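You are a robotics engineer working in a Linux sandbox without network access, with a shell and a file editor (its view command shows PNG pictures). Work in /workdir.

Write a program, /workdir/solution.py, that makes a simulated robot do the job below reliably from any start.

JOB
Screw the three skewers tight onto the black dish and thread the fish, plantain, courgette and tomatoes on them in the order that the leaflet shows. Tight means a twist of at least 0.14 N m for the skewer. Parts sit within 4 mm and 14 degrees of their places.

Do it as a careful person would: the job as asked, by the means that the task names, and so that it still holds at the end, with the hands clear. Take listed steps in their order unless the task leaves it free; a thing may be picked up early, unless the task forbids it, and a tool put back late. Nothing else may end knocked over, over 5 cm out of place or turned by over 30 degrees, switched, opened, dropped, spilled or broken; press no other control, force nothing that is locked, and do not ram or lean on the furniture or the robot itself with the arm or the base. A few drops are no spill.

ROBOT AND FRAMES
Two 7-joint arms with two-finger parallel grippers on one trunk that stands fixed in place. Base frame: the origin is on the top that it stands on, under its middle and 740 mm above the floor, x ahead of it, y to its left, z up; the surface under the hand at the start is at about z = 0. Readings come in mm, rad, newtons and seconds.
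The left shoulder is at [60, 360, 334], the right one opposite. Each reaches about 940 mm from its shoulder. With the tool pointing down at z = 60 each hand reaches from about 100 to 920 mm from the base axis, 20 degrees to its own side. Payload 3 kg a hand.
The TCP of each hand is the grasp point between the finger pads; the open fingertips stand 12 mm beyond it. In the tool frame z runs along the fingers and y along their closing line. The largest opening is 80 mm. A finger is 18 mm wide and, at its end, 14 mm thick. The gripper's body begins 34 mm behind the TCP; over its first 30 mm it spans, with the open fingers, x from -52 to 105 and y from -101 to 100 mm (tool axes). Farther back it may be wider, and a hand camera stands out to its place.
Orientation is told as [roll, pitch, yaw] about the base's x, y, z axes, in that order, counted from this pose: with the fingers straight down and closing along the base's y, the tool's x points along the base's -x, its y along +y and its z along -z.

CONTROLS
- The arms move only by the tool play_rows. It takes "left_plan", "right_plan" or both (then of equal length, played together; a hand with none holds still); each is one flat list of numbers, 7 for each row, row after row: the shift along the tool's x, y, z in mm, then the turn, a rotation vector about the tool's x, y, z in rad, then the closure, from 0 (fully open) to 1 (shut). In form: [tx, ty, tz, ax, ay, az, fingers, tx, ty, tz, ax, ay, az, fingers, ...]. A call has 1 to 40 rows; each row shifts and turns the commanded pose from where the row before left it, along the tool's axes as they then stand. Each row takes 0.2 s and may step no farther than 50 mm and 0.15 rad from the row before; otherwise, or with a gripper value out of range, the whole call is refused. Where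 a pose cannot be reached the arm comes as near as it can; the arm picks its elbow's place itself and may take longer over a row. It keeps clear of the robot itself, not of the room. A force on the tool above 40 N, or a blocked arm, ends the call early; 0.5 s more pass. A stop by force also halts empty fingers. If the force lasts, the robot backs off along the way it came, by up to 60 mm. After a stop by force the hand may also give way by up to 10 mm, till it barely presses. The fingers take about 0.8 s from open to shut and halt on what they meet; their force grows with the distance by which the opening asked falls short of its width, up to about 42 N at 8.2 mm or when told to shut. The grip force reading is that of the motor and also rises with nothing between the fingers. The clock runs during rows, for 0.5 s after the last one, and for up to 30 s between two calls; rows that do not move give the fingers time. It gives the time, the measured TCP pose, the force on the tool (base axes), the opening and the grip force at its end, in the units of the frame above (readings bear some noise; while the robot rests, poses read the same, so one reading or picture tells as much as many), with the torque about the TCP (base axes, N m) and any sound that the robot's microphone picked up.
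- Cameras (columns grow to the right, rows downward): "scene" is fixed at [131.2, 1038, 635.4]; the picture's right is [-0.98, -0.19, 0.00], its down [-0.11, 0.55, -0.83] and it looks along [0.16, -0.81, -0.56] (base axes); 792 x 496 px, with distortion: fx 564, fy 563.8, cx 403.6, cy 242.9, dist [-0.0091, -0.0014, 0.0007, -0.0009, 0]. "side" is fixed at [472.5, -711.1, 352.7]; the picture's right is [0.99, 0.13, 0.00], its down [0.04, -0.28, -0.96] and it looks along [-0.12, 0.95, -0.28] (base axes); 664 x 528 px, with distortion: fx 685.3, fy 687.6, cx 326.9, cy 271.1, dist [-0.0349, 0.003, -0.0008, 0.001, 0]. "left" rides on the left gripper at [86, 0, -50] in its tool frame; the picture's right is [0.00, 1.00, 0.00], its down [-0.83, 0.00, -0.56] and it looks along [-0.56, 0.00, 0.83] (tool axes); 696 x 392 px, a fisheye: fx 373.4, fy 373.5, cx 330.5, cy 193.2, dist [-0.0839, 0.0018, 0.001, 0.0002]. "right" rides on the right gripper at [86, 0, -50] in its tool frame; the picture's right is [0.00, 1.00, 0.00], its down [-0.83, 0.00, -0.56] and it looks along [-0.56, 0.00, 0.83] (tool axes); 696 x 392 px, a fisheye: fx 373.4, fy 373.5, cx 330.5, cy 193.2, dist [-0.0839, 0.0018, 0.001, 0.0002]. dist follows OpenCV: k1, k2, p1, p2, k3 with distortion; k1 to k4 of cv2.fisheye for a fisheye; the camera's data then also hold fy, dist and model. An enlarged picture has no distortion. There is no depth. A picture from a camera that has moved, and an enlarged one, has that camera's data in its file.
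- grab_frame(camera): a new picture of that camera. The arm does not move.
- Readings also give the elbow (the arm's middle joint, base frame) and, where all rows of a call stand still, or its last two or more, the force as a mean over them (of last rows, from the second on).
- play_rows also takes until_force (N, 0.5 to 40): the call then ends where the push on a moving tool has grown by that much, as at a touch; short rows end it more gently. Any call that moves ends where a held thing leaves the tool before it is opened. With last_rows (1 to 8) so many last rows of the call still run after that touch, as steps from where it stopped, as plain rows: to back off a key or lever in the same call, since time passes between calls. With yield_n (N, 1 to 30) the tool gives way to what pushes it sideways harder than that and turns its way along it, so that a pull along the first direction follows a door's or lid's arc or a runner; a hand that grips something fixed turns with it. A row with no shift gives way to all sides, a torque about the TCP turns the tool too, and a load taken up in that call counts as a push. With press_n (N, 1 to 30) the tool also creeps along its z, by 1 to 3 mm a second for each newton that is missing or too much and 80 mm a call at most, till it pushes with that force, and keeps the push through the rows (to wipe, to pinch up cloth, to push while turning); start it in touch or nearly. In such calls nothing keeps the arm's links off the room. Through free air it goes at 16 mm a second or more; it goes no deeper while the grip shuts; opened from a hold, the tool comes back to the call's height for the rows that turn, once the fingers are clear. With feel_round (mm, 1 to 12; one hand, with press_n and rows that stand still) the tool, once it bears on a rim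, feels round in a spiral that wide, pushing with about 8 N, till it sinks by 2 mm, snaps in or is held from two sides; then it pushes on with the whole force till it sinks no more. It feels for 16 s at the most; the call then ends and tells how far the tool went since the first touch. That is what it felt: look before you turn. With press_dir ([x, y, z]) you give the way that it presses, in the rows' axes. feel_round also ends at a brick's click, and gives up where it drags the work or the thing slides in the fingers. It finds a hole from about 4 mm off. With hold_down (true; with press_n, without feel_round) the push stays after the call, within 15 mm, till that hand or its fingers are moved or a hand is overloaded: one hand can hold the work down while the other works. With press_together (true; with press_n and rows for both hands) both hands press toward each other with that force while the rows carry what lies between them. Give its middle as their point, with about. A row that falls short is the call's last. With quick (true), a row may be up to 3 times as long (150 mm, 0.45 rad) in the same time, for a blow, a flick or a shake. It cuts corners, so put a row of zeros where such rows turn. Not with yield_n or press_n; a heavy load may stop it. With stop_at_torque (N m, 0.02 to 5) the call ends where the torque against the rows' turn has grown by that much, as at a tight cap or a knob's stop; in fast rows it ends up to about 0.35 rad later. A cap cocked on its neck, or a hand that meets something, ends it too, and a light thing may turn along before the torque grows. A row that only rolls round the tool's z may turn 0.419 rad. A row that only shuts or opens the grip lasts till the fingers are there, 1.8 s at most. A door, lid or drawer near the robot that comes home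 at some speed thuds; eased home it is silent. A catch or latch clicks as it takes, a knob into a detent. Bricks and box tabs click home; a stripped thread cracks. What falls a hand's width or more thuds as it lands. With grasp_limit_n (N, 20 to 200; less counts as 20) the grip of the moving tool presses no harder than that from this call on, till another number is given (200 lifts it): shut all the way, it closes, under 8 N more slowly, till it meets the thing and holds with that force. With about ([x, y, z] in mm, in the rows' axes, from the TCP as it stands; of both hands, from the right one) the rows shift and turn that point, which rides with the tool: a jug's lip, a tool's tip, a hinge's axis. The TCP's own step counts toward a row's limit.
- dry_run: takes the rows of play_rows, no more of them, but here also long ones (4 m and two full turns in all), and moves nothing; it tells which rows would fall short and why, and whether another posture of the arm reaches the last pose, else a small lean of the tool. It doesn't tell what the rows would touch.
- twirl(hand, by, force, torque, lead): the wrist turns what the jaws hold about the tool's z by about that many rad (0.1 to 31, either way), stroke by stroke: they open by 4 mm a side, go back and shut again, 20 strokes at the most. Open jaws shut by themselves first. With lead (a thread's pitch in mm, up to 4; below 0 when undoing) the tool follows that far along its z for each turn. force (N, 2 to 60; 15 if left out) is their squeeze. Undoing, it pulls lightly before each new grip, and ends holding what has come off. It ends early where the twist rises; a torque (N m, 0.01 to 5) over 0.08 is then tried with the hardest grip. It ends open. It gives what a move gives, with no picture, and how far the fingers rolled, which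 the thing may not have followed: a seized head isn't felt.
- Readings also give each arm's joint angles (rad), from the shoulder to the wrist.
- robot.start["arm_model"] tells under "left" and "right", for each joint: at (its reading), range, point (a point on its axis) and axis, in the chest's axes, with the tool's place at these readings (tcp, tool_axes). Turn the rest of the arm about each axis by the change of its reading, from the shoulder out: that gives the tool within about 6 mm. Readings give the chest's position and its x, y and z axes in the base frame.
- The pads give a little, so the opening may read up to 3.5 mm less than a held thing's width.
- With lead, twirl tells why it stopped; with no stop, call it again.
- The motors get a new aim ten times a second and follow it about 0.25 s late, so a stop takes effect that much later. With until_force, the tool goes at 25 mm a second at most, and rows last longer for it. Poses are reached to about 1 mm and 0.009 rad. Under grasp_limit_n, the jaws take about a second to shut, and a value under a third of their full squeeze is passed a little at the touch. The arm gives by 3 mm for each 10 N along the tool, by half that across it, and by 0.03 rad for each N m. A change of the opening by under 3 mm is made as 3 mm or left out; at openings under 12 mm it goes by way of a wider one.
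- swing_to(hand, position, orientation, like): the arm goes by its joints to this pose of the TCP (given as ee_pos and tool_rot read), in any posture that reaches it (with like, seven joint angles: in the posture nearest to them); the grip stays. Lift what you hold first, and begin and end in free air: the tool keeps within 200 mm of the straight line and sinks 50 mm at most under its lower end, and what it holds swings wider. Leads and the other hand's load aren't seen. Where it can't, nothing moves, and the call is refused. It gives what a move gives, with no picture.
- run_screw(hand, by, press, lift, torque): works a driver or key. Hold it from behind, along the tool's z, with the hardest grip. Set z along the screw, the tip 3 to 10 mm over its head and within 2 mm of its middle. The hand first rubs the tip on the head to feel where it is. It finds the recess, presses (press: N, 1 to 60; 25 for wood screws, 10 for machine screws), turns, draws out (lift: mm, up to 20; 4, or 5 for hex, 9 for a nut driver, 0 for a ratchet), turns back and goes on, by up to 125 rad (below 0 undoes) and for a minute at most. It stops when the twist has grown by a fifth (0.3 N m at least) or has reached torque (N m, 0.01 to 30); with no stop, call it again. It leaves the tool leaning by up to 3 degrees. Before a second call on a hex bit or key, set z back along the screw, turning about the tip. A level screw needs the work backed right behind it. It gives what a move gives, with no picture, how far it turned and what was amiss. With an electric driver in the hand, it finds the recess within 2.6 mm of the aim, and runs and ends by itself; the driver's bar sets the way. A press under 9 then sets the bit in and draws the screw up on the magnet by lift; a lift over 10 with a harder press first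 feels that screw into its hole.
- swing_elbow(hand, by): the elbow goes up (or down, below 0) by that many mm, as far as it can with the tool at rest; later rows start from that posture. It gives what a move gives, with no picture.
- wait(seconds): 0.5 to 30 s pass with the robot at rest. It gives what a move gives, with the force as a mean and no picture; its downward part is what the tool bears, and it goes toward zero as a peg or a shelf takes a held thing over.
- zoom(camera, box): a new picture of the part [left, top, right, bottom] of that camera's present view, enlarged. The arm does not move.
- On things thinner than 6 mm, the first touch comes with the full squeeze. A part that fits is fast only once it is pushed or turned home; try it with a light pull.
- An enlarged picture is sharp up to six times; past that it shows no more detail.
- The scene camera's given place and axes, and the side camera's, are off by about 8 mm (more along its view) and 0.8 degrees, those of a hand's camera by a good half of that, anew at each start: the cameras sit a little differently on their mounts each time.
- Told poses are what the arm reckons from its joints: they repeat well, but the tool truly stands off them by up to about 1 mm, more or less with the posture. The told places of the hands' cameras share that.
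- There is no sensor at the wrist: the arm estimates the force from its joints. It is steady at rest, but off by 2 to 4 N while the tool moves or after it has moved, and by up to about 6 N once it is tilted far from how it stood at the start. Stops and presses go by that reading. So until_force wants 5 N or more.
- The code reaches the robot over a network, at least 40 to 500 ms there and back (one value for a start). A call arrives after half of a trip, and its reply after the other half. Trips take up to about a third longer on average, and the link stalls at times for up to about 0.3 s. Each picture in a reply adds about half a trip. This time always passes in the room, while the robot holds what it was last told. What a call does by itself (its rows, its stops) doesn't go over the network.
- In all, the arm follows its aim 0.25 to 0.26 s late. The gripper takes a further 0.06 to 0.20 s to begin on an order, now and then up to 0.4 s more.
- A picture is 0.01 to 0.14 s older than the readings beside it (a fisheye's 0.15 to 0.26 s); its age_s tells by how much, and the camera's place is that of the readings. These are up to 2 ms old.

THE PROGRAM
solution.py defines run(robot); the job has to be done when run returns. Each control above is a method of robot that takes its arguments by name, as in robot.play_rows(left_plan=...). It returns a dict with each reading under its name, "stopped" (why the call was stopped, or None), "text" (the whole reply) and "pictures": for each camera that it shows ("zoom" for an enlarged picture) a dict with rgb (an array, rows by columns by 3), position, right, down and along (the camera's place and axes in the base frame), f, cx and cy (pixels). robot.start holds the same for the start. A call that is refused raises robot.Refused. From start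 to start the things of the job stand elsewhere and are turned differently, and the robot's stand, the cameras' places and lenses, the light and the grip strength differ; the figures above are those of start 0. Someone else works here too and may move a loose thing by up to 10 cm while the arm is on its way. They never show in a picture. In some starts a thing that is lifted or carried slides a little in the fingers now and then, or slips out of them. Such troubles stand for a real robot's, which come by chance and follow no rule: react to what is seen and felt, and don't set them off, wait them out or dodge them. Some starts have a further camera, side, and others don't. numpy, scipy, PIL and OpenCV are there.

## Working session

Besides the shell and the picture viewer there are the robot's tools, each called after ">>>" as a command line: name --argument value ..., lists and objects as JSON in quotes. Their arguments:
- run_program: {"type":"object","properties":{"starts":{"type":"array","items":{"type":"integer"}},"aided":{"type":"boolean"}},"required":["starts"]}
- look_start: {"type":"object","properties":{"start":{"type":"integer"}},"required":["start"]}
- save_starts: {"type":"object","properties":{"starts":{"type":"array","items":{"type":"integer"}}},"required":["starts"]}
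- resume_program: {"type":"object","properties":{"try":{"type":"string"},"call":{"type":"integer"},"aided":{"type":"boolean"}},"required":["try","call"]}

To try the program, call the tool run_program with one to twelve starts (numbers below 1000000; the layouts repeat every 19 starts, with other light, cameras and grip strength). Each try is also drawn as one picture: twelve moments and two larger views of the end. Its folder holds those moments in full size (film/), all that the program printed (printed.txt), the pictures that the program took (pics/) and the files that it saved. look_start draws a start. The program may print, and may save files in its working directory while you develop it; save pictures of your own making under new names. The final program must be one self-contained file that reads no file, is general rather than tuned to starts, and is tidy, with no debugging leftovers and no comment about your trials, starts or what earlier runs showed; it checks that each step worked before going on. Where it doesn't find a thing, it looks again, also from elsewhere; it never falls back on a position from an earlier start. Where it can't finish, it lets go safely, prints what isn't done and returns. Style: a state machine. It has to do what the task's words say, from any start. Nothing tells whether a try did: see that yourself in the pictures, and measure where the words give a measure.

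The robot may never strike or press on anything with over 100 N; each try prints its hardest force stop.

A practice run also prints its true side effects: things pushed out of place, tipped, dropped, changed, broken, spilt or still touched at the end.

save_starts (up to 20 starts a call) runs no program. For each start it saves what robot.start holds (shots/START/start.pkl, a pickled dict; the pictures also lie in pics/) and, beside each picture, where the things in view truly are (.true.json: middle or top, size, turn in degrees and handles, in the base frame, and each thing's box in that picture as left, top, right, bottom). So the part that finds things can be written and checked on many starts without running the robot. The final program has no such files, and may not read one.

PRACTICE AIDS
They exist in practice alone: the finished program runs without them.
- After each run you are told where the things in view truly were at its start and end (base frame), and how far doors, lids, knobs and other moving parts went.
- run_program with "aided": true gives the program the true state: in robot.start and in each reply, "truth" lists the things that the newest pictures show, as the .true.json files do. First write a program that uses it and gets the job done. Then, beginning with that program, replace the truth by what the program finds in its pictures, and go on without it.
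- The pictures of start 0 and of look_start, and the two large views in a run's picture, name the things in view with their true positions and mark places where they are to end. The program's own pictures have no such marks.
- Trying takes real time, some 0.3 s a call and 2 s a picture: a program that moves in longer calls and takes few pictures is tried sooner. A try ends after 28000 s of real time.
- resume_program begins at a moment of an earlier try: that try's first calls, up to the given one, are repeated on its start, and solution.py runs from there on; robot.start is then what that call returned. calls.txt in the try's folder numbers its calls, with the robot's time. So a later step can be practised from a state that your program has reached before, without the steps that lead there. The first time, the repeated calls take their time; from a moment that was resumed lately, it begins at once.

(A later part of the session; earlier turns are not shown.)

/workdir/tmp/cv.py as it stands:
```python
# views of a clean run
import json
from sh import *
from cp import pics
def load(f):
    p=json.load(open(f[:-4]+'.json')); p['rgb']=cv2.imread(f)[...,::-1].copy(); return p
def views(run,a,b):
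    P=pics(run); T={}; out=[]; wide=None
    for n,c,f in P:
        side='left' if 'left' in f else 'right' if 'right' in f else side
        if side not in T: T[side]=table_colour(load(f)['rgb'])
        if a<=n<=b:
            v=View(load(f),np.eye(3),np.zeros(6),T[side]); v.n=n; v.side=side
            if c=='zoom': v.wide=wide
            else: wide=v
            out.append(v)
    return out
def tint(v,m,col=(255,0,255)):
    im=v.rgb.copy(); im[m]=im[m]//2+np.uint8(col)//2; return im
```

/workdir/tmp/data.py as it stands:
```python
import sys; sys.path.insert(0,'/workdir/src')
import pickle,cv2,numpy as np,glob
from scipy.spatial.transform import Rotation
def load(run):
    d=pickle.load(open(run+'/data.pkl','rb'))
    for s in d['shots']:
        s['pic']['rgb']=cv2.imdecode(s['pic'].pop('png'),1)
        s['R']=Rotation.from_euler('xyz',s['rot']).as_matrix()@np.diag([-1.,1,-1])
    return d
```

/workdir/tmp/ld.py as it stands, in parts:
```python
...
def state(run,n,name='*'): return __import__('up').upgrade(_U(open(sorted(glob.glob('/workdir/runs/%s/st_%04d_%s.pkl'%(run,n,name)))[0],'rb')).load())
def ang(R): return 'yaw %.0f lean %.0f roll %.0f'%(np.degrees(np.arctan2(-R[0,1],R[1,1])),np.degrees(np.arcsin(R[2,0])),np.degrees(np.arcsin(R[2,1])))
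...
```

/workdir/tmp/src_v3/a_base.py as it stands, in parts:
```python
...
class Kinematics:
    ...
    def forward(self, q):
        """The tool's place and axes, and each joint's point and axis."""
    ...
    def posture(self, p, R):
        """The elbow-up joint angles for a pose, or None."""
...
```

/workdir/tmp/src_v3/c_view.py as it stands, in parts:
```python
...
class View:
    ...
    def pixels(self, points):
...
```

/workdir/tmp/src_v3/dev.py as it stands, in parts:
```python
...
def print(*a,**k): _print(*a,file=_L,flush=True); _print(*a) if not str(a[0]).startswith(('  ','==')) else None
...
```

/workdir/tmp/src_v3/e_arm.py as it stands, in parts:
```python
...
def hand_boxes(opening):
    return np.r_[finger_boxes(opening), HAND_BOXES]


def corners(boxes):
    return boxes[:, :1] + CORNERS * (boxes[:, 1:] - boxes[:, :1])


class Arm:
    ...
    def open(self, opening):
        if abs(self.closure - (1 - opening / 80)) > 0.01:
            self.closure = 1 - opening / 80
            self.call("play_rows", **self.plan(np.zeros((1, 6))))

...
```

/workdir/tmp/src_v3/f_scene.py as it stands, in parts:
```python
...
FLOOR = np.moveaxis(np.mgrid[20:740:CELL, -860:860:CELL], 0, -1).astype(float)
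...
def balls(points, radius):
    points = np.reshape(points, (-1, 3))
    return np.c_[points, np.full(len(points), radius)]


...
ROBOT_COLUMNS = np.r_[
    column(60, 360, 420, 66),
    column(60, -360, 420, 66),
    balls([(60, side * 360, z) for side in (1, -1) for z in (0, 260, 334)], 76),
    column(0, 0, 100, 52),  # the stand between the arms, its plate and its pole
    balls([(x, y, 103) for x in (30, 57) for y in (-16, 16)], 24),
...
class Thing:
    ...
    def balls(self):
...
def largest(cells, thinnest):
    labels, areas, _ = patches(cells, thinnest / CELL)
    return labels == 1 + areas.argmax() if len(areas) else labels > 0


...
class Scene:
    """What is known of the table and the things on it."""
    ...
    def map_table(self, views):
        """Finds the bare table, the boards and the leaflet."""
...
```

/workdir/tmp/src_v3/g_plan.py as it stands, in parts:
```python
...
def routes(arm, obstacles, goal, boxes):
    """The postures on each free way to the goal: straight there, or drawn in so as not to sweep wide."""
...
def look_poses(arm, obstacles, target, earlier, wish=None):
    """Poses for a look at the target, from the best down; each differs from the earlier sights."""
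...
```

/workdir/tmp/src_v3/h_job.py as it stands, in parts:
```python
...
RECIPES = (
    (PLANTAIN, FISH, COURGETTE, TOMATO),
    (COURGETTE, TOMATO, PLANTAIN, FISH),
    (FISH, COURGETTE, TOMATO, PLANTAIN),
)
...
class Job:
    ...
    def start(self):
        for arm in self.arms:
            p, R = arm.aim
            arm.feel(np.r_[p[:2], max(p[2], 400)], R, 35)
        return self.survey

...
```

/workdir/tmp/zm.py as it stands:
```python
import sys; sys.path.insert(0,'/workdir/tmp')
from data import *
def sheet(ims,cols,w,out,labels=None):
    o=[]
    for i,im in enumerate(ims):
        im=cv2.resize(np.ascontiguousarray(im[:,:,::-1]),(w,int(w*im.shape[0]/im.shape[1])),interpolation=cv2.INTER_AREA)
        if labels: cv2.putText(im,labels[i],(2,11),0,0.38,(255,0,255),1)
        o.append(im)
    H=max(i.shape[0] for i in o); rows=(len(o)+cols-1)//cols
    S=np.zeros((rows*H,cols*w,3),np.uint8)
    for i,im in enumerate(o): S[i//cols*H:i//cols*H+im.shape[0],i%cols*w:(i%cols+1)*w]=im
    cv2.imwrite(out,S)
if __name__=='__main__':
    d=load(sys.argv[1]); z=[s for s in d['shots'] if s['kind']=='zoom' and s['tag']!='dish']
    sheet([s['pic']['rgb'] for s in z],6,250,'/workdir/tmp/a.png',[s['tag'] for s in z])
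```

```bash
cd /workdir/runs/072_start170; ls pics | wc -l; ls pics | tail -8; cat /workdir/tmp/cp.py; awk '$1>=800' calls.txt | awk '{printf "%s:%s:%s ",$1,$2,substr($4,1,4)}' | cut -c1-6000
```

```text
612
989_left.json
989_left.png
992_left.json
992_left.png
995_left.json
995_left.png
998_left.json
998_left.png
# cp.py cols w RUN a b [zoom|frame] : pictures of a clean run by call number
import sys,glob,os,cv2; sys.path.insert(0,'/workdir/tmp')
from zm import sheet
def pics(run):
    r='/workdir/runs/'+run
    calls=[(int(l.split()[0]),l.split()[3]) for l in open(r+'/calls.txt') if l.split()[3] in('grab_frame','zoom')]
    fs=sorted([f for f in glob.glob(r+'/pics/*.png') if not os.path.basename(f).startswith('000_')],key=lambda f:int(os.path.basename(f).split('_')[0]))
    assert len(fs)==len(calls),(len(fs),len(calls))
    return [(n,c,f) for (n,c),f in zip(calls,fs)]
if __name__=='__main__':
    cols,w,run,a,b,*k=sys.argv[1:]
    P=[p for p in pics(run) if int(a)<=p[0]<=int(b) and (not k or (p[1]=='zoom')==(k[0]=='zoom'))]
    sheet([cv2.imread(f)[...,::-1] for _,_,f in P],int(cols),int(w),'/workdir/tmp/a.png',['#%d %s'%(n,os.path.basename(f)) for n,_,f in P])
800:1317.6:swin 801:1317.7:dry_ 802:1318.8:wait 803:1318.8:grab 804:1320.0:play 805:1321.1:wait 806:1321.1:grab 807:1322.1:play 808:1322.9:play 809:1326.7:play 810:1329.9:play 811:1330.9:play 812:1332.7:play 813:1333.7:play 814:1334.8:wait 815:1334.8:grab 816:1335.0:zoom 817:1336.3:play 818:1338.6:swin 819:1339.6:wait 820:1339.7:grab 821:1339.9:zoom 822:1342.2:swin 823:1343.2:wait 824:1343.3:grab 825:1343.6:zoom 826:1346.5:swin 827:1347.6:wait 828:1347.7:grab 829:1347.9:zoom 830:1352.8:swin 831:1353.9:wait 832:1354.0:grab 833:1354.2:zoom 834:1357.0:play 835:1359.5:swin 836:1359.6:dry_ 837:1360.4:swin 838:1360.5:dry_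 839:1361.3:swin 840:1361.4:dry_ 841:1362.9:play 842:1363.9:swin 843:1364.0:dry_ 844:1365.8:play 845:1366.9:wait 846:1367.0:grab 847:1369.7:play 848:1370.8:play 849:1372.3:play 850:1373.7:play 851:1375.0:play 852:1376.4:play 853:1377.8:play 854:1379.2:play 855:1380.6:play 856:1382.0:play 857:1383.4:play 858:1389.4:play 859:1390.6:play 860:1392.0:play 861:1393.4:play 862:1395.2:play 863:1398.0:swin 864:1398.1:dry_ 865:1399.7:play 866:1405.1:play 867:1406.3:play 868:1407.7:play 869:1409.4:play 870:1410.4:play 871:1411.8:swin 872:1412.8:wait 873:1412.9:grab 874:1413.1:zoom 875:1415.2:swin 876:1416.2:wait 877:1416.4:grab 878:1416.5:zoom 879:1418.6:play 880:1421.3:swin 881:1421.3:dry_ 882:1422.9:play 883:1424.0:wait 884:1424.1:grab 885:1426.8:play 886:1428.0:play 887:1429.3:play 888:1430.8:play 889:1432.1:play 890:1433.5:play 891:1434.9:play 892:1436.3:play 893:1437.9:play 894:1442.1:swin 895:1442.2:dry_ 896:1443.4:wait 897:1443.5:grab 898:1444.6:play 899:1445.7:wait 900:1445.7:grab 901:1446.7:play 902:1447.5:play 903:1448.3:play 904:1449.0:play 905:1452.8:play 906:1455.7:play 907:1456.7:play 908:1458.2:play 909:1459.2:play 910:1460.3:wait 911:1460.4:grab 912:1460.6:zoom 913:1462.9:swin 914:1464.0:wait 915:1464.1:grab 916:1464.2:zoom 917:1469.7:swin 918:1472.6:swin 919:1473.7:wait 920:1476.2:swin 921:1477.3:wait 922:1477.4:grab 923:1478.9:swin 924:1480.0:wait 925:1480.1:grab 926:1482.3:swin 927:1483.4:wait 928:1483.5:grab 929:1485.8:swin 930:1486.8:wait 931:1486.9:grab 932:1491.2:swin 933:1492.4:play 934:1494.8:swin 935:1495.9:wait 936:1496.0:grab 937:1497.5:swin 938:1498.6:wait 939:1498.7:grab 940:1500.8:swin 941:1501.8:wait 942:1501.9:grab 943:1503.4:swin 944:1504.5:wait 945:1504.6:grab 946:1511.0:swin 947:1513.7:swin 948:1514.7:wait 949:1517.3:swin 950:1518.4:wait 951:1518.5:grab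 952:1520.0:swin 953:1521.0:wait 954:1521.1:grab 955:1523.8:swin 956:1524.9:wait 957:1525.0:grab 958:1527.4:swin 959:1528.5:wait 960:1528.6:grab 961:1533.3:swin 962:1535.9:swin 963:1537.0:wait 964:1537.2:grab 965:1539.5:swin 966:1540.6:wait 967:1540.7:grab 968:1542.8:swin 969:1543.8:wait 970:1543.9:grab 971:1545.4:swin 972:1546.5:wait 973:1546.6:grab 974:1552.0:swin 975:1554.5:swin 976:1555.6:wait 977:1558.0:swin 978:1559.1:wait 979:1559.2:grab 980:1560.7:swin 981:1561.8:wait 982:1561.9:grab 983:1564.2:swin 984:1565.2:wait 985:1565.3:grab 986:1567.6:swin 987:1568.7:wait 988:1568.7:grab 989:1572.7:swin 990:1575.4:swin 991:1576.5:wait 992:1576.6:grab 993:1578.1:swin 994:1579.2:wait 995:1579.3:grab 996:1582.0:swin 997:1583.1:wait 998:1583.2:grab 999:1585.5:swin 1000:1586.6:wait 1001:1586.7:grab 1002:1592.8:swin 1003:1595.5:swin 1004:1596.6:wait 1005:1599.2:swin 1006:1600.3:wait 1007:1600.4:grab 1008:1602.1:swin 1009:1603.2:wait 1010:1603.3:grab 1011:1606.1:swin 1012:1607.1:wait 1013:1607.2:grab 1014:1608.8:swin 1015:1609.8:wait 1016:1609.9:grab 1017:1613.5:swin 1018:1615.8:swin 1019:1616.9:wait 1020:1617.0:grab 1021:1618.5:swin 1022:1619.6:wait 1023:1619.7:grab 1024:1621.7:swin 1025:1622.8:wait 1026:1622.9:grab 1027:1624.4:swin 1028:1625.5:wait 1029:1625.6:grab 1030:1631.1:swin 1031:1633.8:swin 1032:1634.9:wait 1033:1637.4:swin 1034:1638.5:wait 1035:1638.6:grab 1036:1640.1:swin 1037:1641.2:wait 1038:1641.3:grab 1039:1643.2:swin 1040:1644.3:wait 1041:1644.4:grab 1042:1646.0:swin 1043:1647.0:wait 1044:1647.1:grab 1045:1651.2:swin 1046:1653.5:swin 1047:1654.5:wait 1048:1654.6:grab 1049:1656.2:swin 1050:1657.3:wait 1051:1657.4:grab 1052:1659.5:swin 1053:1660.5:wait 1054:1660.6:grab 1055:1662.1:swin 1056:1663.2:wait 1057:1663.3:grab 1058:1669.2:swin 1059:1671.9:swin 1060:1673.0:wait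 1061:1675.5:swin 1062:1676.6:wait 1063:1676.6:grab 1064:1678.2:swin 1065:1679.3:wait 1066:1679.4:grab 1067:1681.5:swin 1068:1682.6:wait 1069:1682.7:grab 1070:1684.2:swin 1071:1685.3:wait 1072:1685.3:grab 1073:1689.2:swin 1074:1692.8:swin 1075:1693.9:wait 1076:1694.0:grab 1077:1695.5:swin 1078:1696.7:wait 1079:1696.8:grab 1080:1698.8:swin 1081:1699.9:wait 1082:1700.0:grab 1083:1701.7:swin 1084:1702.8:wait 1085:1702.9:grab 1086:1709.0:swin 1087:1711.7:swin 1088:1712.8:wait 1089:1715.3:swin 1090:1716.4:wait 1091:1716.5:grab 1092:1718.0:swin 1093:1719.1:wait 1094:1719.2:grab 1095:1722.0:swin 1096:1723.1:wait 1097:1723.2:grab 1098:1724.7:swin 1099:1725.8:wait 1100:1725.9:grab 1101:1729.4:swin 1102:1731.8:swin 1103:1732.9:wait 1104:1733.0:grab 1105:1734.6:swin 1106:1735.7:wait 1107:1735.7:grab 1108:1737.8:swin 1109:1738.9:wait 1110:1739.0:grab 1111:1740.5:swin 1112:1741.6:wait 1113:1741.7:grab 1114:1747.6:swin 1115:1750.3:swin 1116:1751.4:wait 1117:1754.0:swin 1118:1755.0:wait 1119:1755.1:grab 1120:1756.8:swin 1121:1757.9:wait 1122:1758.0:grab 1123:1759.9:swin 1124:1761.3:wait 1125:1761.4:grab 1126:1763.0:swin 1127:1764.1:wait 1128:1764.3:grab 1129:1769.0:swin 1130:1771.2:swin 1131:1772.3:wait 1132:1772.4:grab 1133:1773.9:swin 1134:1775.0:wait 1135:1775.1:grab 1136:1777.4:swin 1137:1778.5:wait 1138:1778.6:grab 1139:1780.1:swin 1140:1781.1:wait 1141:1781.2:grab 1142:1786.4:swin 1143:1789.1:swin 1144:1790.2:wait 1145:1792.6:swin 1146:1793.7:wait 1147:1793.8:grab 1148:1795.3:swin 1149:1796.4:wait 1150:1796.5:grab 1151:1798.8:swin 1152:1799.8:wait 1153:1799.9:grab 1154:1802.2:swin 1155:1803.2:wait 1156:1803.3:grab 1157:1806.5:swin 1158:1809.3:swin 1159:1810.4:wait 1160:1810.5:grab 1161:1812.0:swin 1162:1813.0:wait 1163:1813.1:grab 1164:1815.1:
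```

```bash
cd /workdir/tmp; export OMP_NUM_THREADS=1; python cp.py 3 600 072_start170 912 946; cat > q2.py <<'E'
from cv import *
import os
ims=[];lab=[]
for r in sorted(glob.glob('/workdir/runs/06[789]_*'))+['072_start170']:
    r=os.path.basename(r)
    A=[v for v in views(r,1,32) if not v.wide and v.eye[2]>420]
    S=Scene(RECIPES); S.map_table(A)
    big=largest(S.bare,20); pts=FLOOR[big]; (c,sz,a)=cv2.minAreaRect(np.float32(pts)); B=cv2.boxPoints((c,sz,a))
    far=[int(pts[abs(pts[:,1]-y)<30,0].max()) if (abs(pts[:,1]-y)<30).any() else 0 for y in range(-700,701,200)]
    print(r,int(r[-3:])%19,far,pts[:,1].min(),pts[:,1].max(),flush=True)
    ims.append(np.uint8(np.dstack([S.bare*120+S.table*100]*3))[::-1,::-1]); lab.append(r)
sheet(ims,4,430,'/workdir/tmp/b.png',lab)
E
python q2.py
```

```text
067_start134 1 [0, 720, 720, 724, 724, 532, 532, 0] -636.0 640.0
067_start135 2 [728, 728, 728, 732, 544, 536, 724, 0] -748.0 556.0
067_start136 3 [736, 736, 736, 736, 548, 548, 724, 0] -764.0 548.0
067_start137 4 [0, 724, 720, 720, 720, 516, 516, 716] -536.0 736.0
067_start138 5 [716, 724, 724, 720, 520, 524, 716, 0] -744.0 536.0
067_start139 6 [724, 724, 724, 728, 524, 524, 724, 0] -744.0 544.0
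068_start140 7 [724, 724, 724, 728, 524, 720, 0, 0] -844.0 444.0
068_start141 8 [720, 728, 724, 724, 724, 504, 720, 0] -744.0 552.0
068_start142 9 [0, 732, 728, 728, 728, 544, 716, 0] -648.0 636.0
068_start143 10 [724, 724, 724, 728, 536, 536, 724, 0] -740.0 540.0
068_start144 11 [0, 728, 728, 728, 728, 536, 708, 0] -640.0 636.0
068_start145 12 [0, 728, 724, 732, 720, 528, 536, 0] -648.0 640.0
068_start146 13 [0, 0, 720, 720, 720, 532, 528, 720] -440.0 836.0
069_start147 14 [728, 728, 728, 724, 724, 536, 720, 0] -696.0 588.0
069_start148 15 [0, 724, 724, 724, 724, 528, 532, 720] -544.0 736.0
069_start149 16 [0, 732, 732, 732, 736, 532, 512, 0] -648.0 632.0
069_start150 17 [716, 724, 724, 724, 728, 444, 0, 0] -856.0 448.0
069_start151 18 [0, 720, 724, 724, 728, 544, 536, 708] -540.0 728.0
069_start152 0 [0, 0, 732, 732, 732, 732, 520, 652] -444.0 836.0
072_start170 18 [0, 732, 728, 728, 724, 540, 532, 716] -540.0 756.0
```

View /workdir/tmp/a.png

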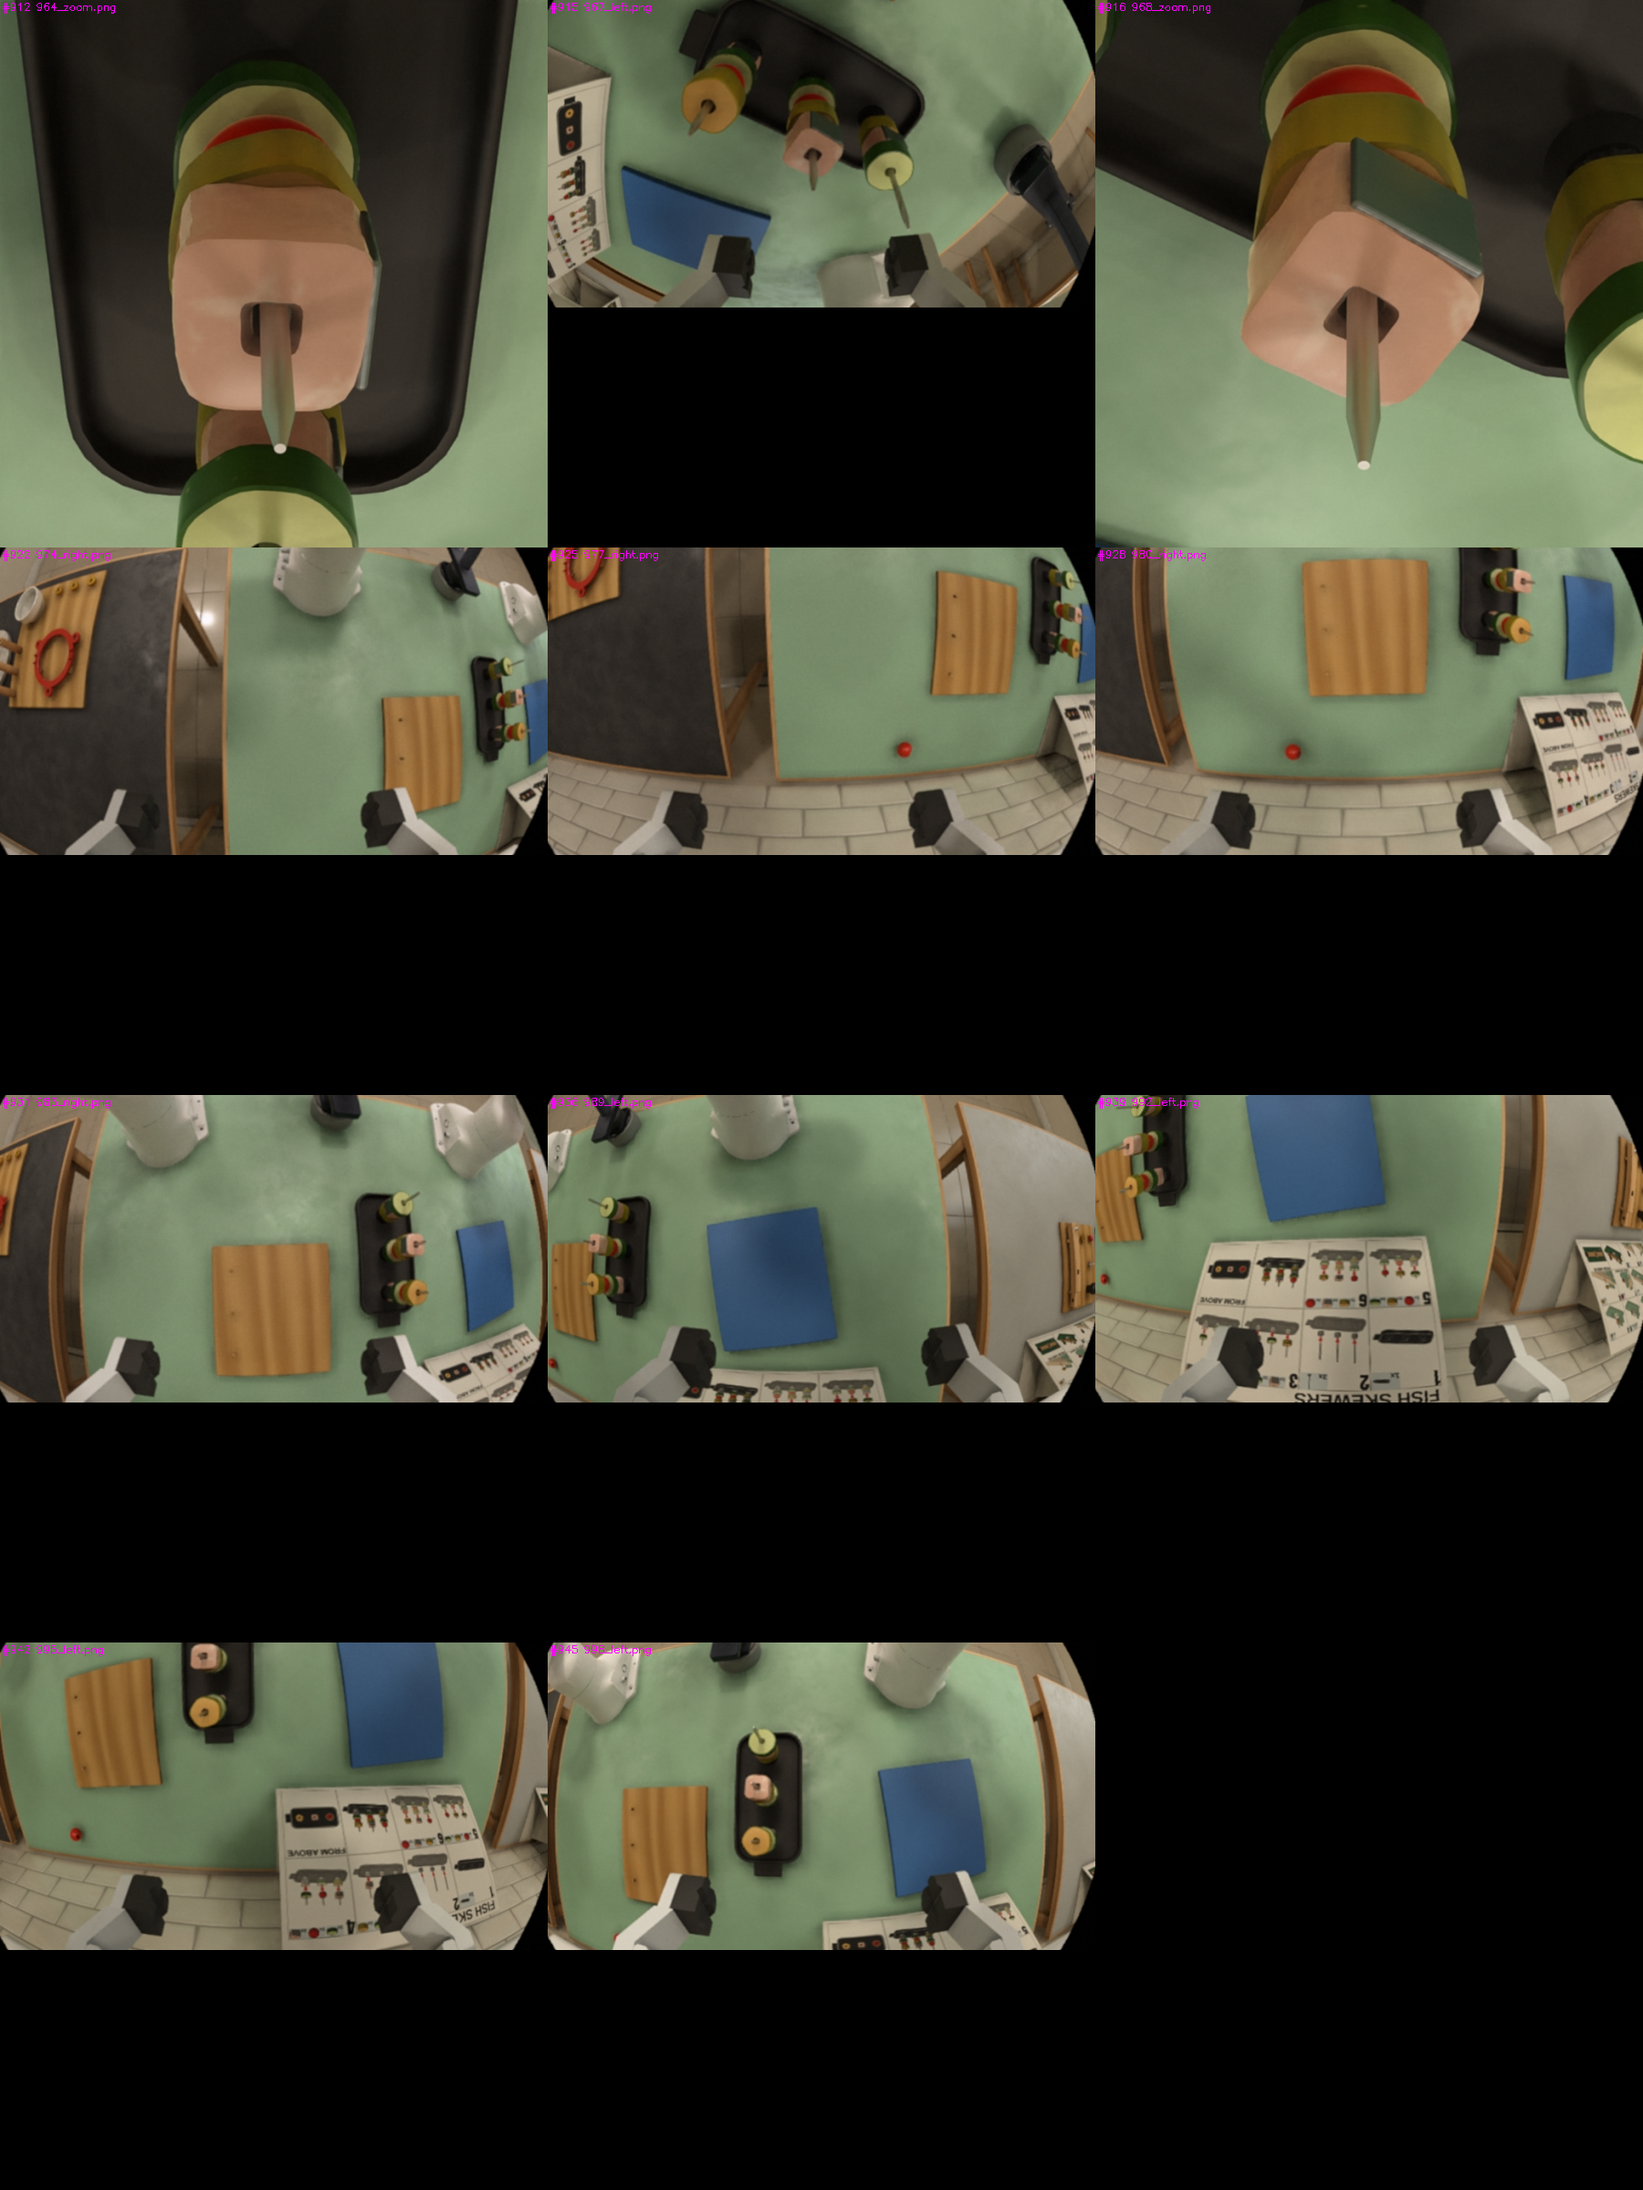

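View /workdir/tmp/b.png

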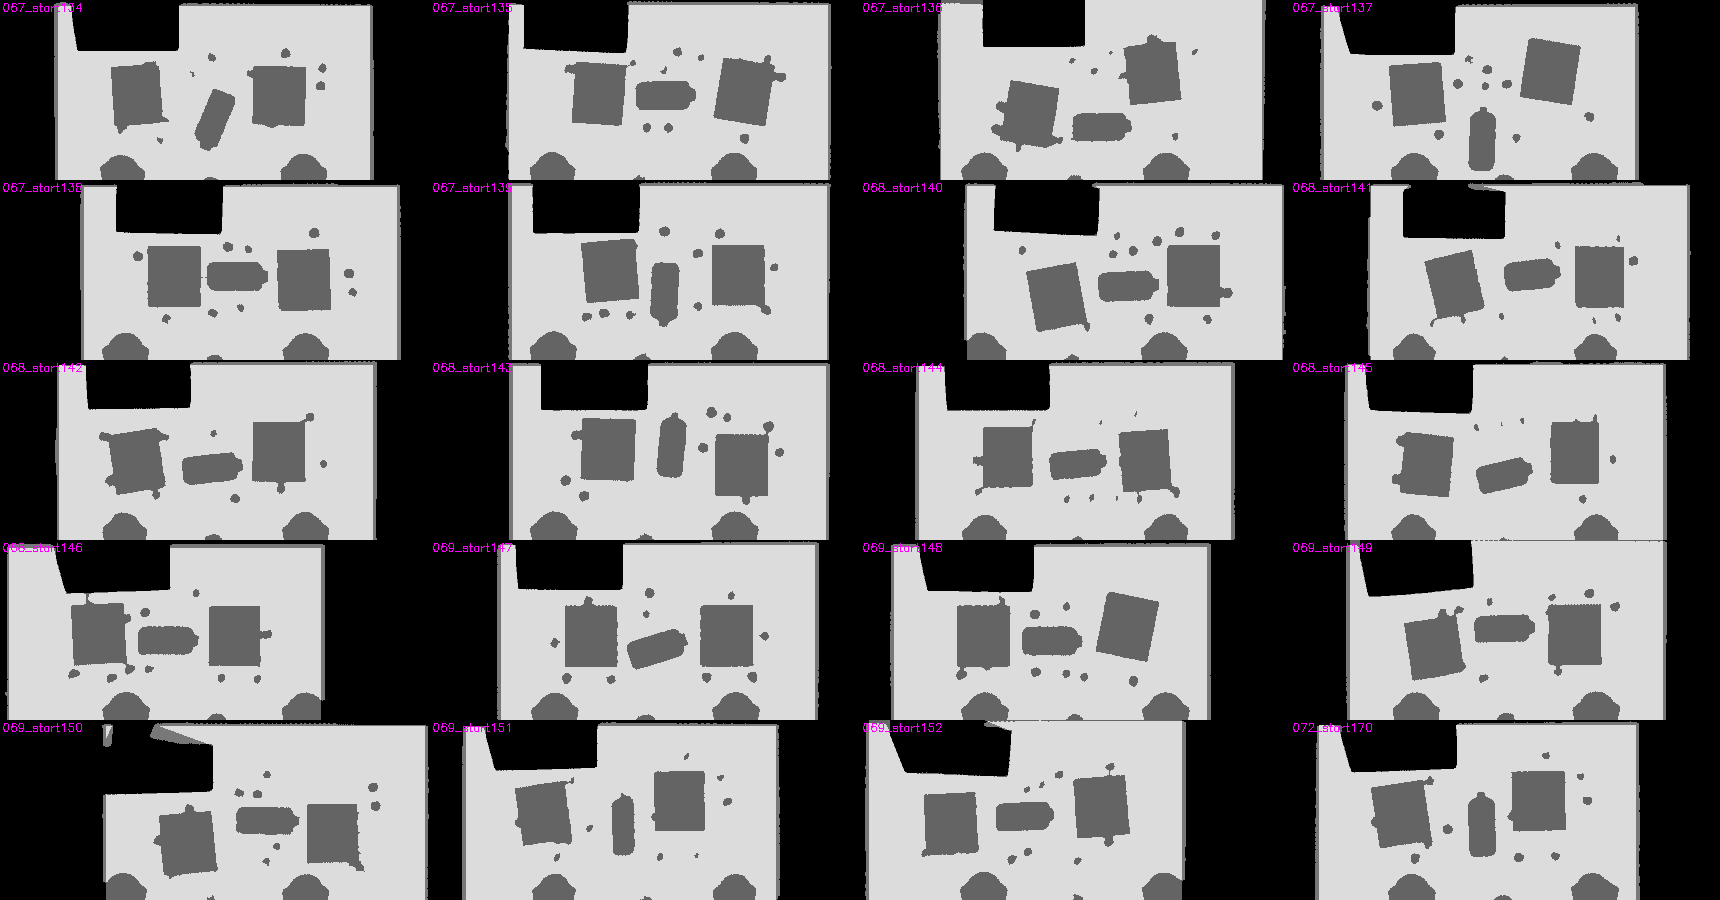

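```bash
cd /workdir/tmp; export OMP_NUM_THREADS=1; cat > q2.py <<'E'
from cv import *
import os
def wall(A,y0,y1,z0,z1):
    Y,Z=np.meshgrid(np.arange(y0,y1,2.),np.arange(z0,z1,2.)); out=[]
    G=[cv2.GaussianBlur(v.rgb.mean(axis=2).astype(np.float32),(0,0),0.8) for v in A]; G=[g-cv2.GaussianBlur(g,(0,0),5) for g in G]
    for X in range(720,830,4):
        P=np.stack([0*Y+X,Y,Z],-1); I=[];M=[]
        for v,g in zip(A,G):
            u=np.float32(v.pixels(P)).reshape(*Y.shape,2); I.append(cv2.remap(g,u,None,1))
            m=(v.rgb.min(axis=2)>70)&(abs(v.red-0.07)<0.05); m[:4]=m[-4:]=0; m[:,:4]=m[:,-4:]=0
            M.append(cv2.remap(np.float32(cv2.erode(np.uint8(m),np.ones((9,9)))),u,None,0)>0)
        s=0
        for i in range(len(A)):
            for j in range(i):
                m=M[i]&M[j]
                if m.sum()>1500: s+=np.corrcoef(I[i][m],I[j][m])[0,1]
        out.append((round(s,2),X))
    return sorted(out)[::-1][:4]
for r,a,b in [('072_start170',920,1030),('069_start152',1,32),('069_start147',1,32),('068_start140',1,32),('068_start146',1,32)]:
    A=[v for v in views(r,a,b) if not v.wide and v.eye[2]>420 and v.eye[0]>440]
    print(r,len(A),wall(A,-600,-20,10,260),flush=True)
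E
python q2.py; cat > q3.py <<'E'
from ld import *
j=state('071_start164',196,'locate'); arm=j.arms[1]; sc=j.scene
p,R=arm.parking[0]; q0=arm.joints.posture(p,R); arm.aim=p,R; arm.reading={**arm.reading,'right_joint angles':q0}
O=np.r_[ROBOT_COLUMNS,balls([653,-285,18],24)]; target=np.array([653,-285,18.]); n=0
for p,R in look_poses(arm,O,target,[]):
    q=arm.joints.posture(p,R)
    if q is None: continue
    for stops in routes(arm,O,q,hand_boxes(80)):
        print(p.round(),ang(R),len(stops))
        for t in np.linspace(0,1,11):
            a=([q0]+stops)[-2]; pp,RR,pts,ax=arm.joints.forward(a+t*(q-a)); C=corners(hand_boxes(80))@RR.T+pp
            print('  %.1f'%t,pp.round(),'box x',C[...,0].max(axis=1).round()[4:],'wrist',pts[5].round(),pts[6].round())
        n+=1; break
    if n>1: break
E
python q3.py
```

```text
072_start170 0 [(0, 828), (0, 824), (0, 820), (0, 816)]
069_start152 0 [(0, 828), (0, 824), (0, 820), (0, 816)]
069_start147 0 [(0, 828), (0, 824), (0, 820), (0, 816)]
068_start140 0 [(0, 828), (0, 824), (0, 820), (0, 816)]
068_start146 0 [(0, 828), (0, 824), (0, 820), (0, 816)]
[ 653. -328.  235.] yaw -90 lean 34 roll 0 1
  0.0 [ 190. -830.  400.] box x [296. 306. 252. 189. 194. 268.] wrist [ 178. -786.  620.] [ 195. -849.  498.]
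  0.1 [ 262. -816.  383.] box x [367. 372. 321. 258. 263. 329.] wrist [ 233. -779.  603.] [ 263. -837.  481.]
  0.2 [ 332. -792.  366.] box x [435. 439. 388. 327. 330. 393.] wrist [ 287. -764.  585.] [ 330. -816.  464.]
  0.3 [ 398. -758.  350.] box x [500. 503. 452. 392. 394. 456.] wrist [ 339. -742.  567.] [ 393. -785.  446.]
  0.4 [ 458. -715.  334.] box x [560. 562. 511. 453. 454. 513.] wrist [ 389. -712.  548.] [ 451. -746.  429.]
  0.5 [ 512. -664.  318.] box x [613. 616. 563. 508. 508. 565.] wrist [ 435. -675.  529.] [ 504. -699.  411.]
  0.6 [ 558. -605.  302.] box x [659. 661. 608. 556. 555. 610.] wrist [ 476. -631.  510.] [ 550. -645.  393.]
  0.7 [ 596. -541.  286.] box x [697. 699. 645. 597. 594. 647.] wrist [ 512. -582.  490.] [ 589. -586.  375.]
  0.8 [ 625. -473.  269.] box x [726. 728. 672. 629. 624. 676.] wrist [ 541. -528.  470.] [ 619. -522.  356.]
  0.9 [ 644. -401.  252.] box x [746. 747. 690. 653. 646. 695.] wrist [ 562. -470.  450.] [ 641. -454.  337.]
  1.0 [ 653. -328.  235.] box x [755. 756. 698. 667. 659. 705.] wrist [ 576. -409.  430.] [ 653. -384.  318.]
[ 631. -322.  235.] yaw -120 lean 34 roll 0 1
  0.0 [ 190. -830.  400.] box x [296. 306. 252. 189. 194. 268.] wrist [ 178. -786.  620.] [ 195. -849.  498.]
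  0.1 [ 270. -814.  381.] box x [373. 376. 325. 266. 268. 331.] wrist [ 234. -772.  599.] [ 268. -833.  479.]
  0.2 [ 345. -785.  364.] box x [446. 448. 395. 342. 340. 397.] wrist [ 287. -750.  579.] [ 336. -805.  462.]
  0.3 [ 413. -746.  348.] box x [511. 513. 459. 412. 407. 457.] wrist [ 337. -720.  558.] [ 399. -769.  444.]
  0.4 [ 474. -698.  332.] box x [569. 569. 514. 474. 466. 510.] wrist [ 382. -683.  537.] [ 455. -725.  427.]
  0.5 [ 526. -643.  317.] box x [618. 617. 560. 529. 517. 554.] wrist [ 421. -639.  516.] [ 503. -674.  409.]
  0.6 [ 568. -582.  302.] box x [658. 657. 598. 577. 561. 592.] wrist [ 454. -591.  496.] [ 542. -617.  392.]
  0.7 [ 599. -518.  286.] box x [690. 689. 625. 616. 597. 626.] wrist [ 479. -538.  476.] [ 571. -557.  374.]
  0.8 [ 620. -452.  270.] box x [710. 711. 643. 646. 625. 650.] wrist [ 496. -482.  456.] [ 592. -495.  356.]
  0.9 [ 631. -387.  253.] box x [720. 722. 649. 667. 642. 664.] wrist [ 505. -424.  436.] [ 602. -433.  337.]
  1.0 [ 631. -322.  235.] box x [719. 721. 645. 678. 651. 668.] wrist [ 506. -367.  417.] [ 603. -371.  318.]
```

```bash
cd /workdir/tmp; export OMP_NUM_THREADS=1; sed -i 's/v.eye\[0\]>440/(v.axes[0,2]>0.3)/; s/range(720,830,4)/range(700,830,3)/' q2.py; python q2.py; cat > q3.py <<'E'
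from cv import *
for v in views('072_start170',920,946): print(v.n,v.eye.round(),v.axes[:,2].round(2))
E
python q3.py
```

```text
072_start170 16 [(np.float64(32.9), 748), (np.float64(32.57), 745), (np.float64(27.63), 751), (np.float64(26.0), 742)]
069_start152 4 [(np.float64(1.28), 745), (np.float64(1.26), 742), (np.float64(0.89), 748), (np.float64(0.86), 739)]
069_start147 4 [(np.float64(2.44), 745), (np.float64(2.36), 742), (np.float64(1.8), 748), (np.float64(1.71), 739)]
068_start140 4 [(np.float64(1.05), 700), (np.float64(1.01), 703), (np.float64(0.97), 748), (np.float64(0.95), 745)]
068_start146 4 [(np.float64(2.18), 739), (np.float64(2.04), 742), (np.float64(1.87), 736), (np.float64(1.7), 745)]
922 [ 373. -480.  525.] [-0.14 -0.   -0.99]
925 [ 347. -480.  497.] [ 0.38  0.   -0.93]
928 [ 346. -160.  497.] [ 0.38  0.   -0.92]
931 [ 373. -160.  525.] [-0.14  0.   -0.99]
936 [373. 481. 524.] [-0.14 -0.   -0.99]
939 [345. 480. 496.] [ 0.38 -0.   -0.93]
942 [346. 161. 496.] [ 0.38 -0.   -0.93]
945 [372. 160. 524.] [-0.13  0.   -0.99]
```

```bash
cd /workdir/tmp; export OMP_NUM_THREADS=1; cat > q3.py <<'E'
from cv import *
import os,pickle
R=sorted(glob.glob('/workdir/runs/06[789]_*'))
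ims=[];lab=[]
for r in R:
    f=r+'/pics/000_scene.png'
    if not os.path.exists(f): f=r+'/film/00_0s.png'
    ims.append(cv2.imread(f)[...,::-1]); lab.append(r[-3:])
sheet(ims[:12],4,450,'/workdir/tmp/a.png',lab)
ims=[];lab=[]
for r in R[3:19:2]:
    A=[v for v in views(os.path.basename(r),1,32) if not v.wide and v.eye[2]>420 and v.axes[0,2]>0.3 and abs(v.eye[1])>400]
    ims+=[v.rgb for v in A]; lab+=[r[-3:]+v.side for v in A]
sheet(ims,4,450,'/workdir/tmp/b.png',lab)
P=[]
for f in glob.glob('/workdir/shots/*/start.pkl'):
    s=pickle.load(open(f,'rb')); P+=[s['left_ee_pos']+s['left_tool_rot'],s['right_ee_pos']+s['right_tool_rot']]
print(np.min(P,axis=0),np.max(P,axis=0),len(P))
E
python q3.py; cat zm.py | tail -12
```

```text
[ 360.4 -565.1  236.8   -0.    -0.    -0. ] [665.6 507.6 347.1   0.    0.    0. ] 40
    o=[]
    for i,im in enumerate(ims):
        im=cv2.resize(np.ascontiguousarray(im[:,:,::-1]),(w,int(w*im.shape[0]/im.shape[1])),interpolation=cv2.INTER_AREA)
        if labels: cv2.putText(im,labels[i],(2,11),0,0.38,(255,0,255),1)
        o.append(im)
    H=max(i.shape[0] for i in o); rows=(len(o)+cols-1)//cols
    S=np.zeros((rows*H,cols*w,3),np.uint8)
    for i,im in enumerate(o): S[i//cols*H:i//cols*H+im.shape[0],i%cols*w:(i%cols+1)*w]=im
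    cv2.imwrite(out,S)
if __name__=='__main__':
    d=load(sys.argv[1]); z=[s for s in d['shots'] if s['kind']=='zoom' and s['tag']!='dish']
    sheet([s['pic']['rgb'] for s in z],6,250,'/workdir/tmp/a.png',[s['tag'] for s in z])
```

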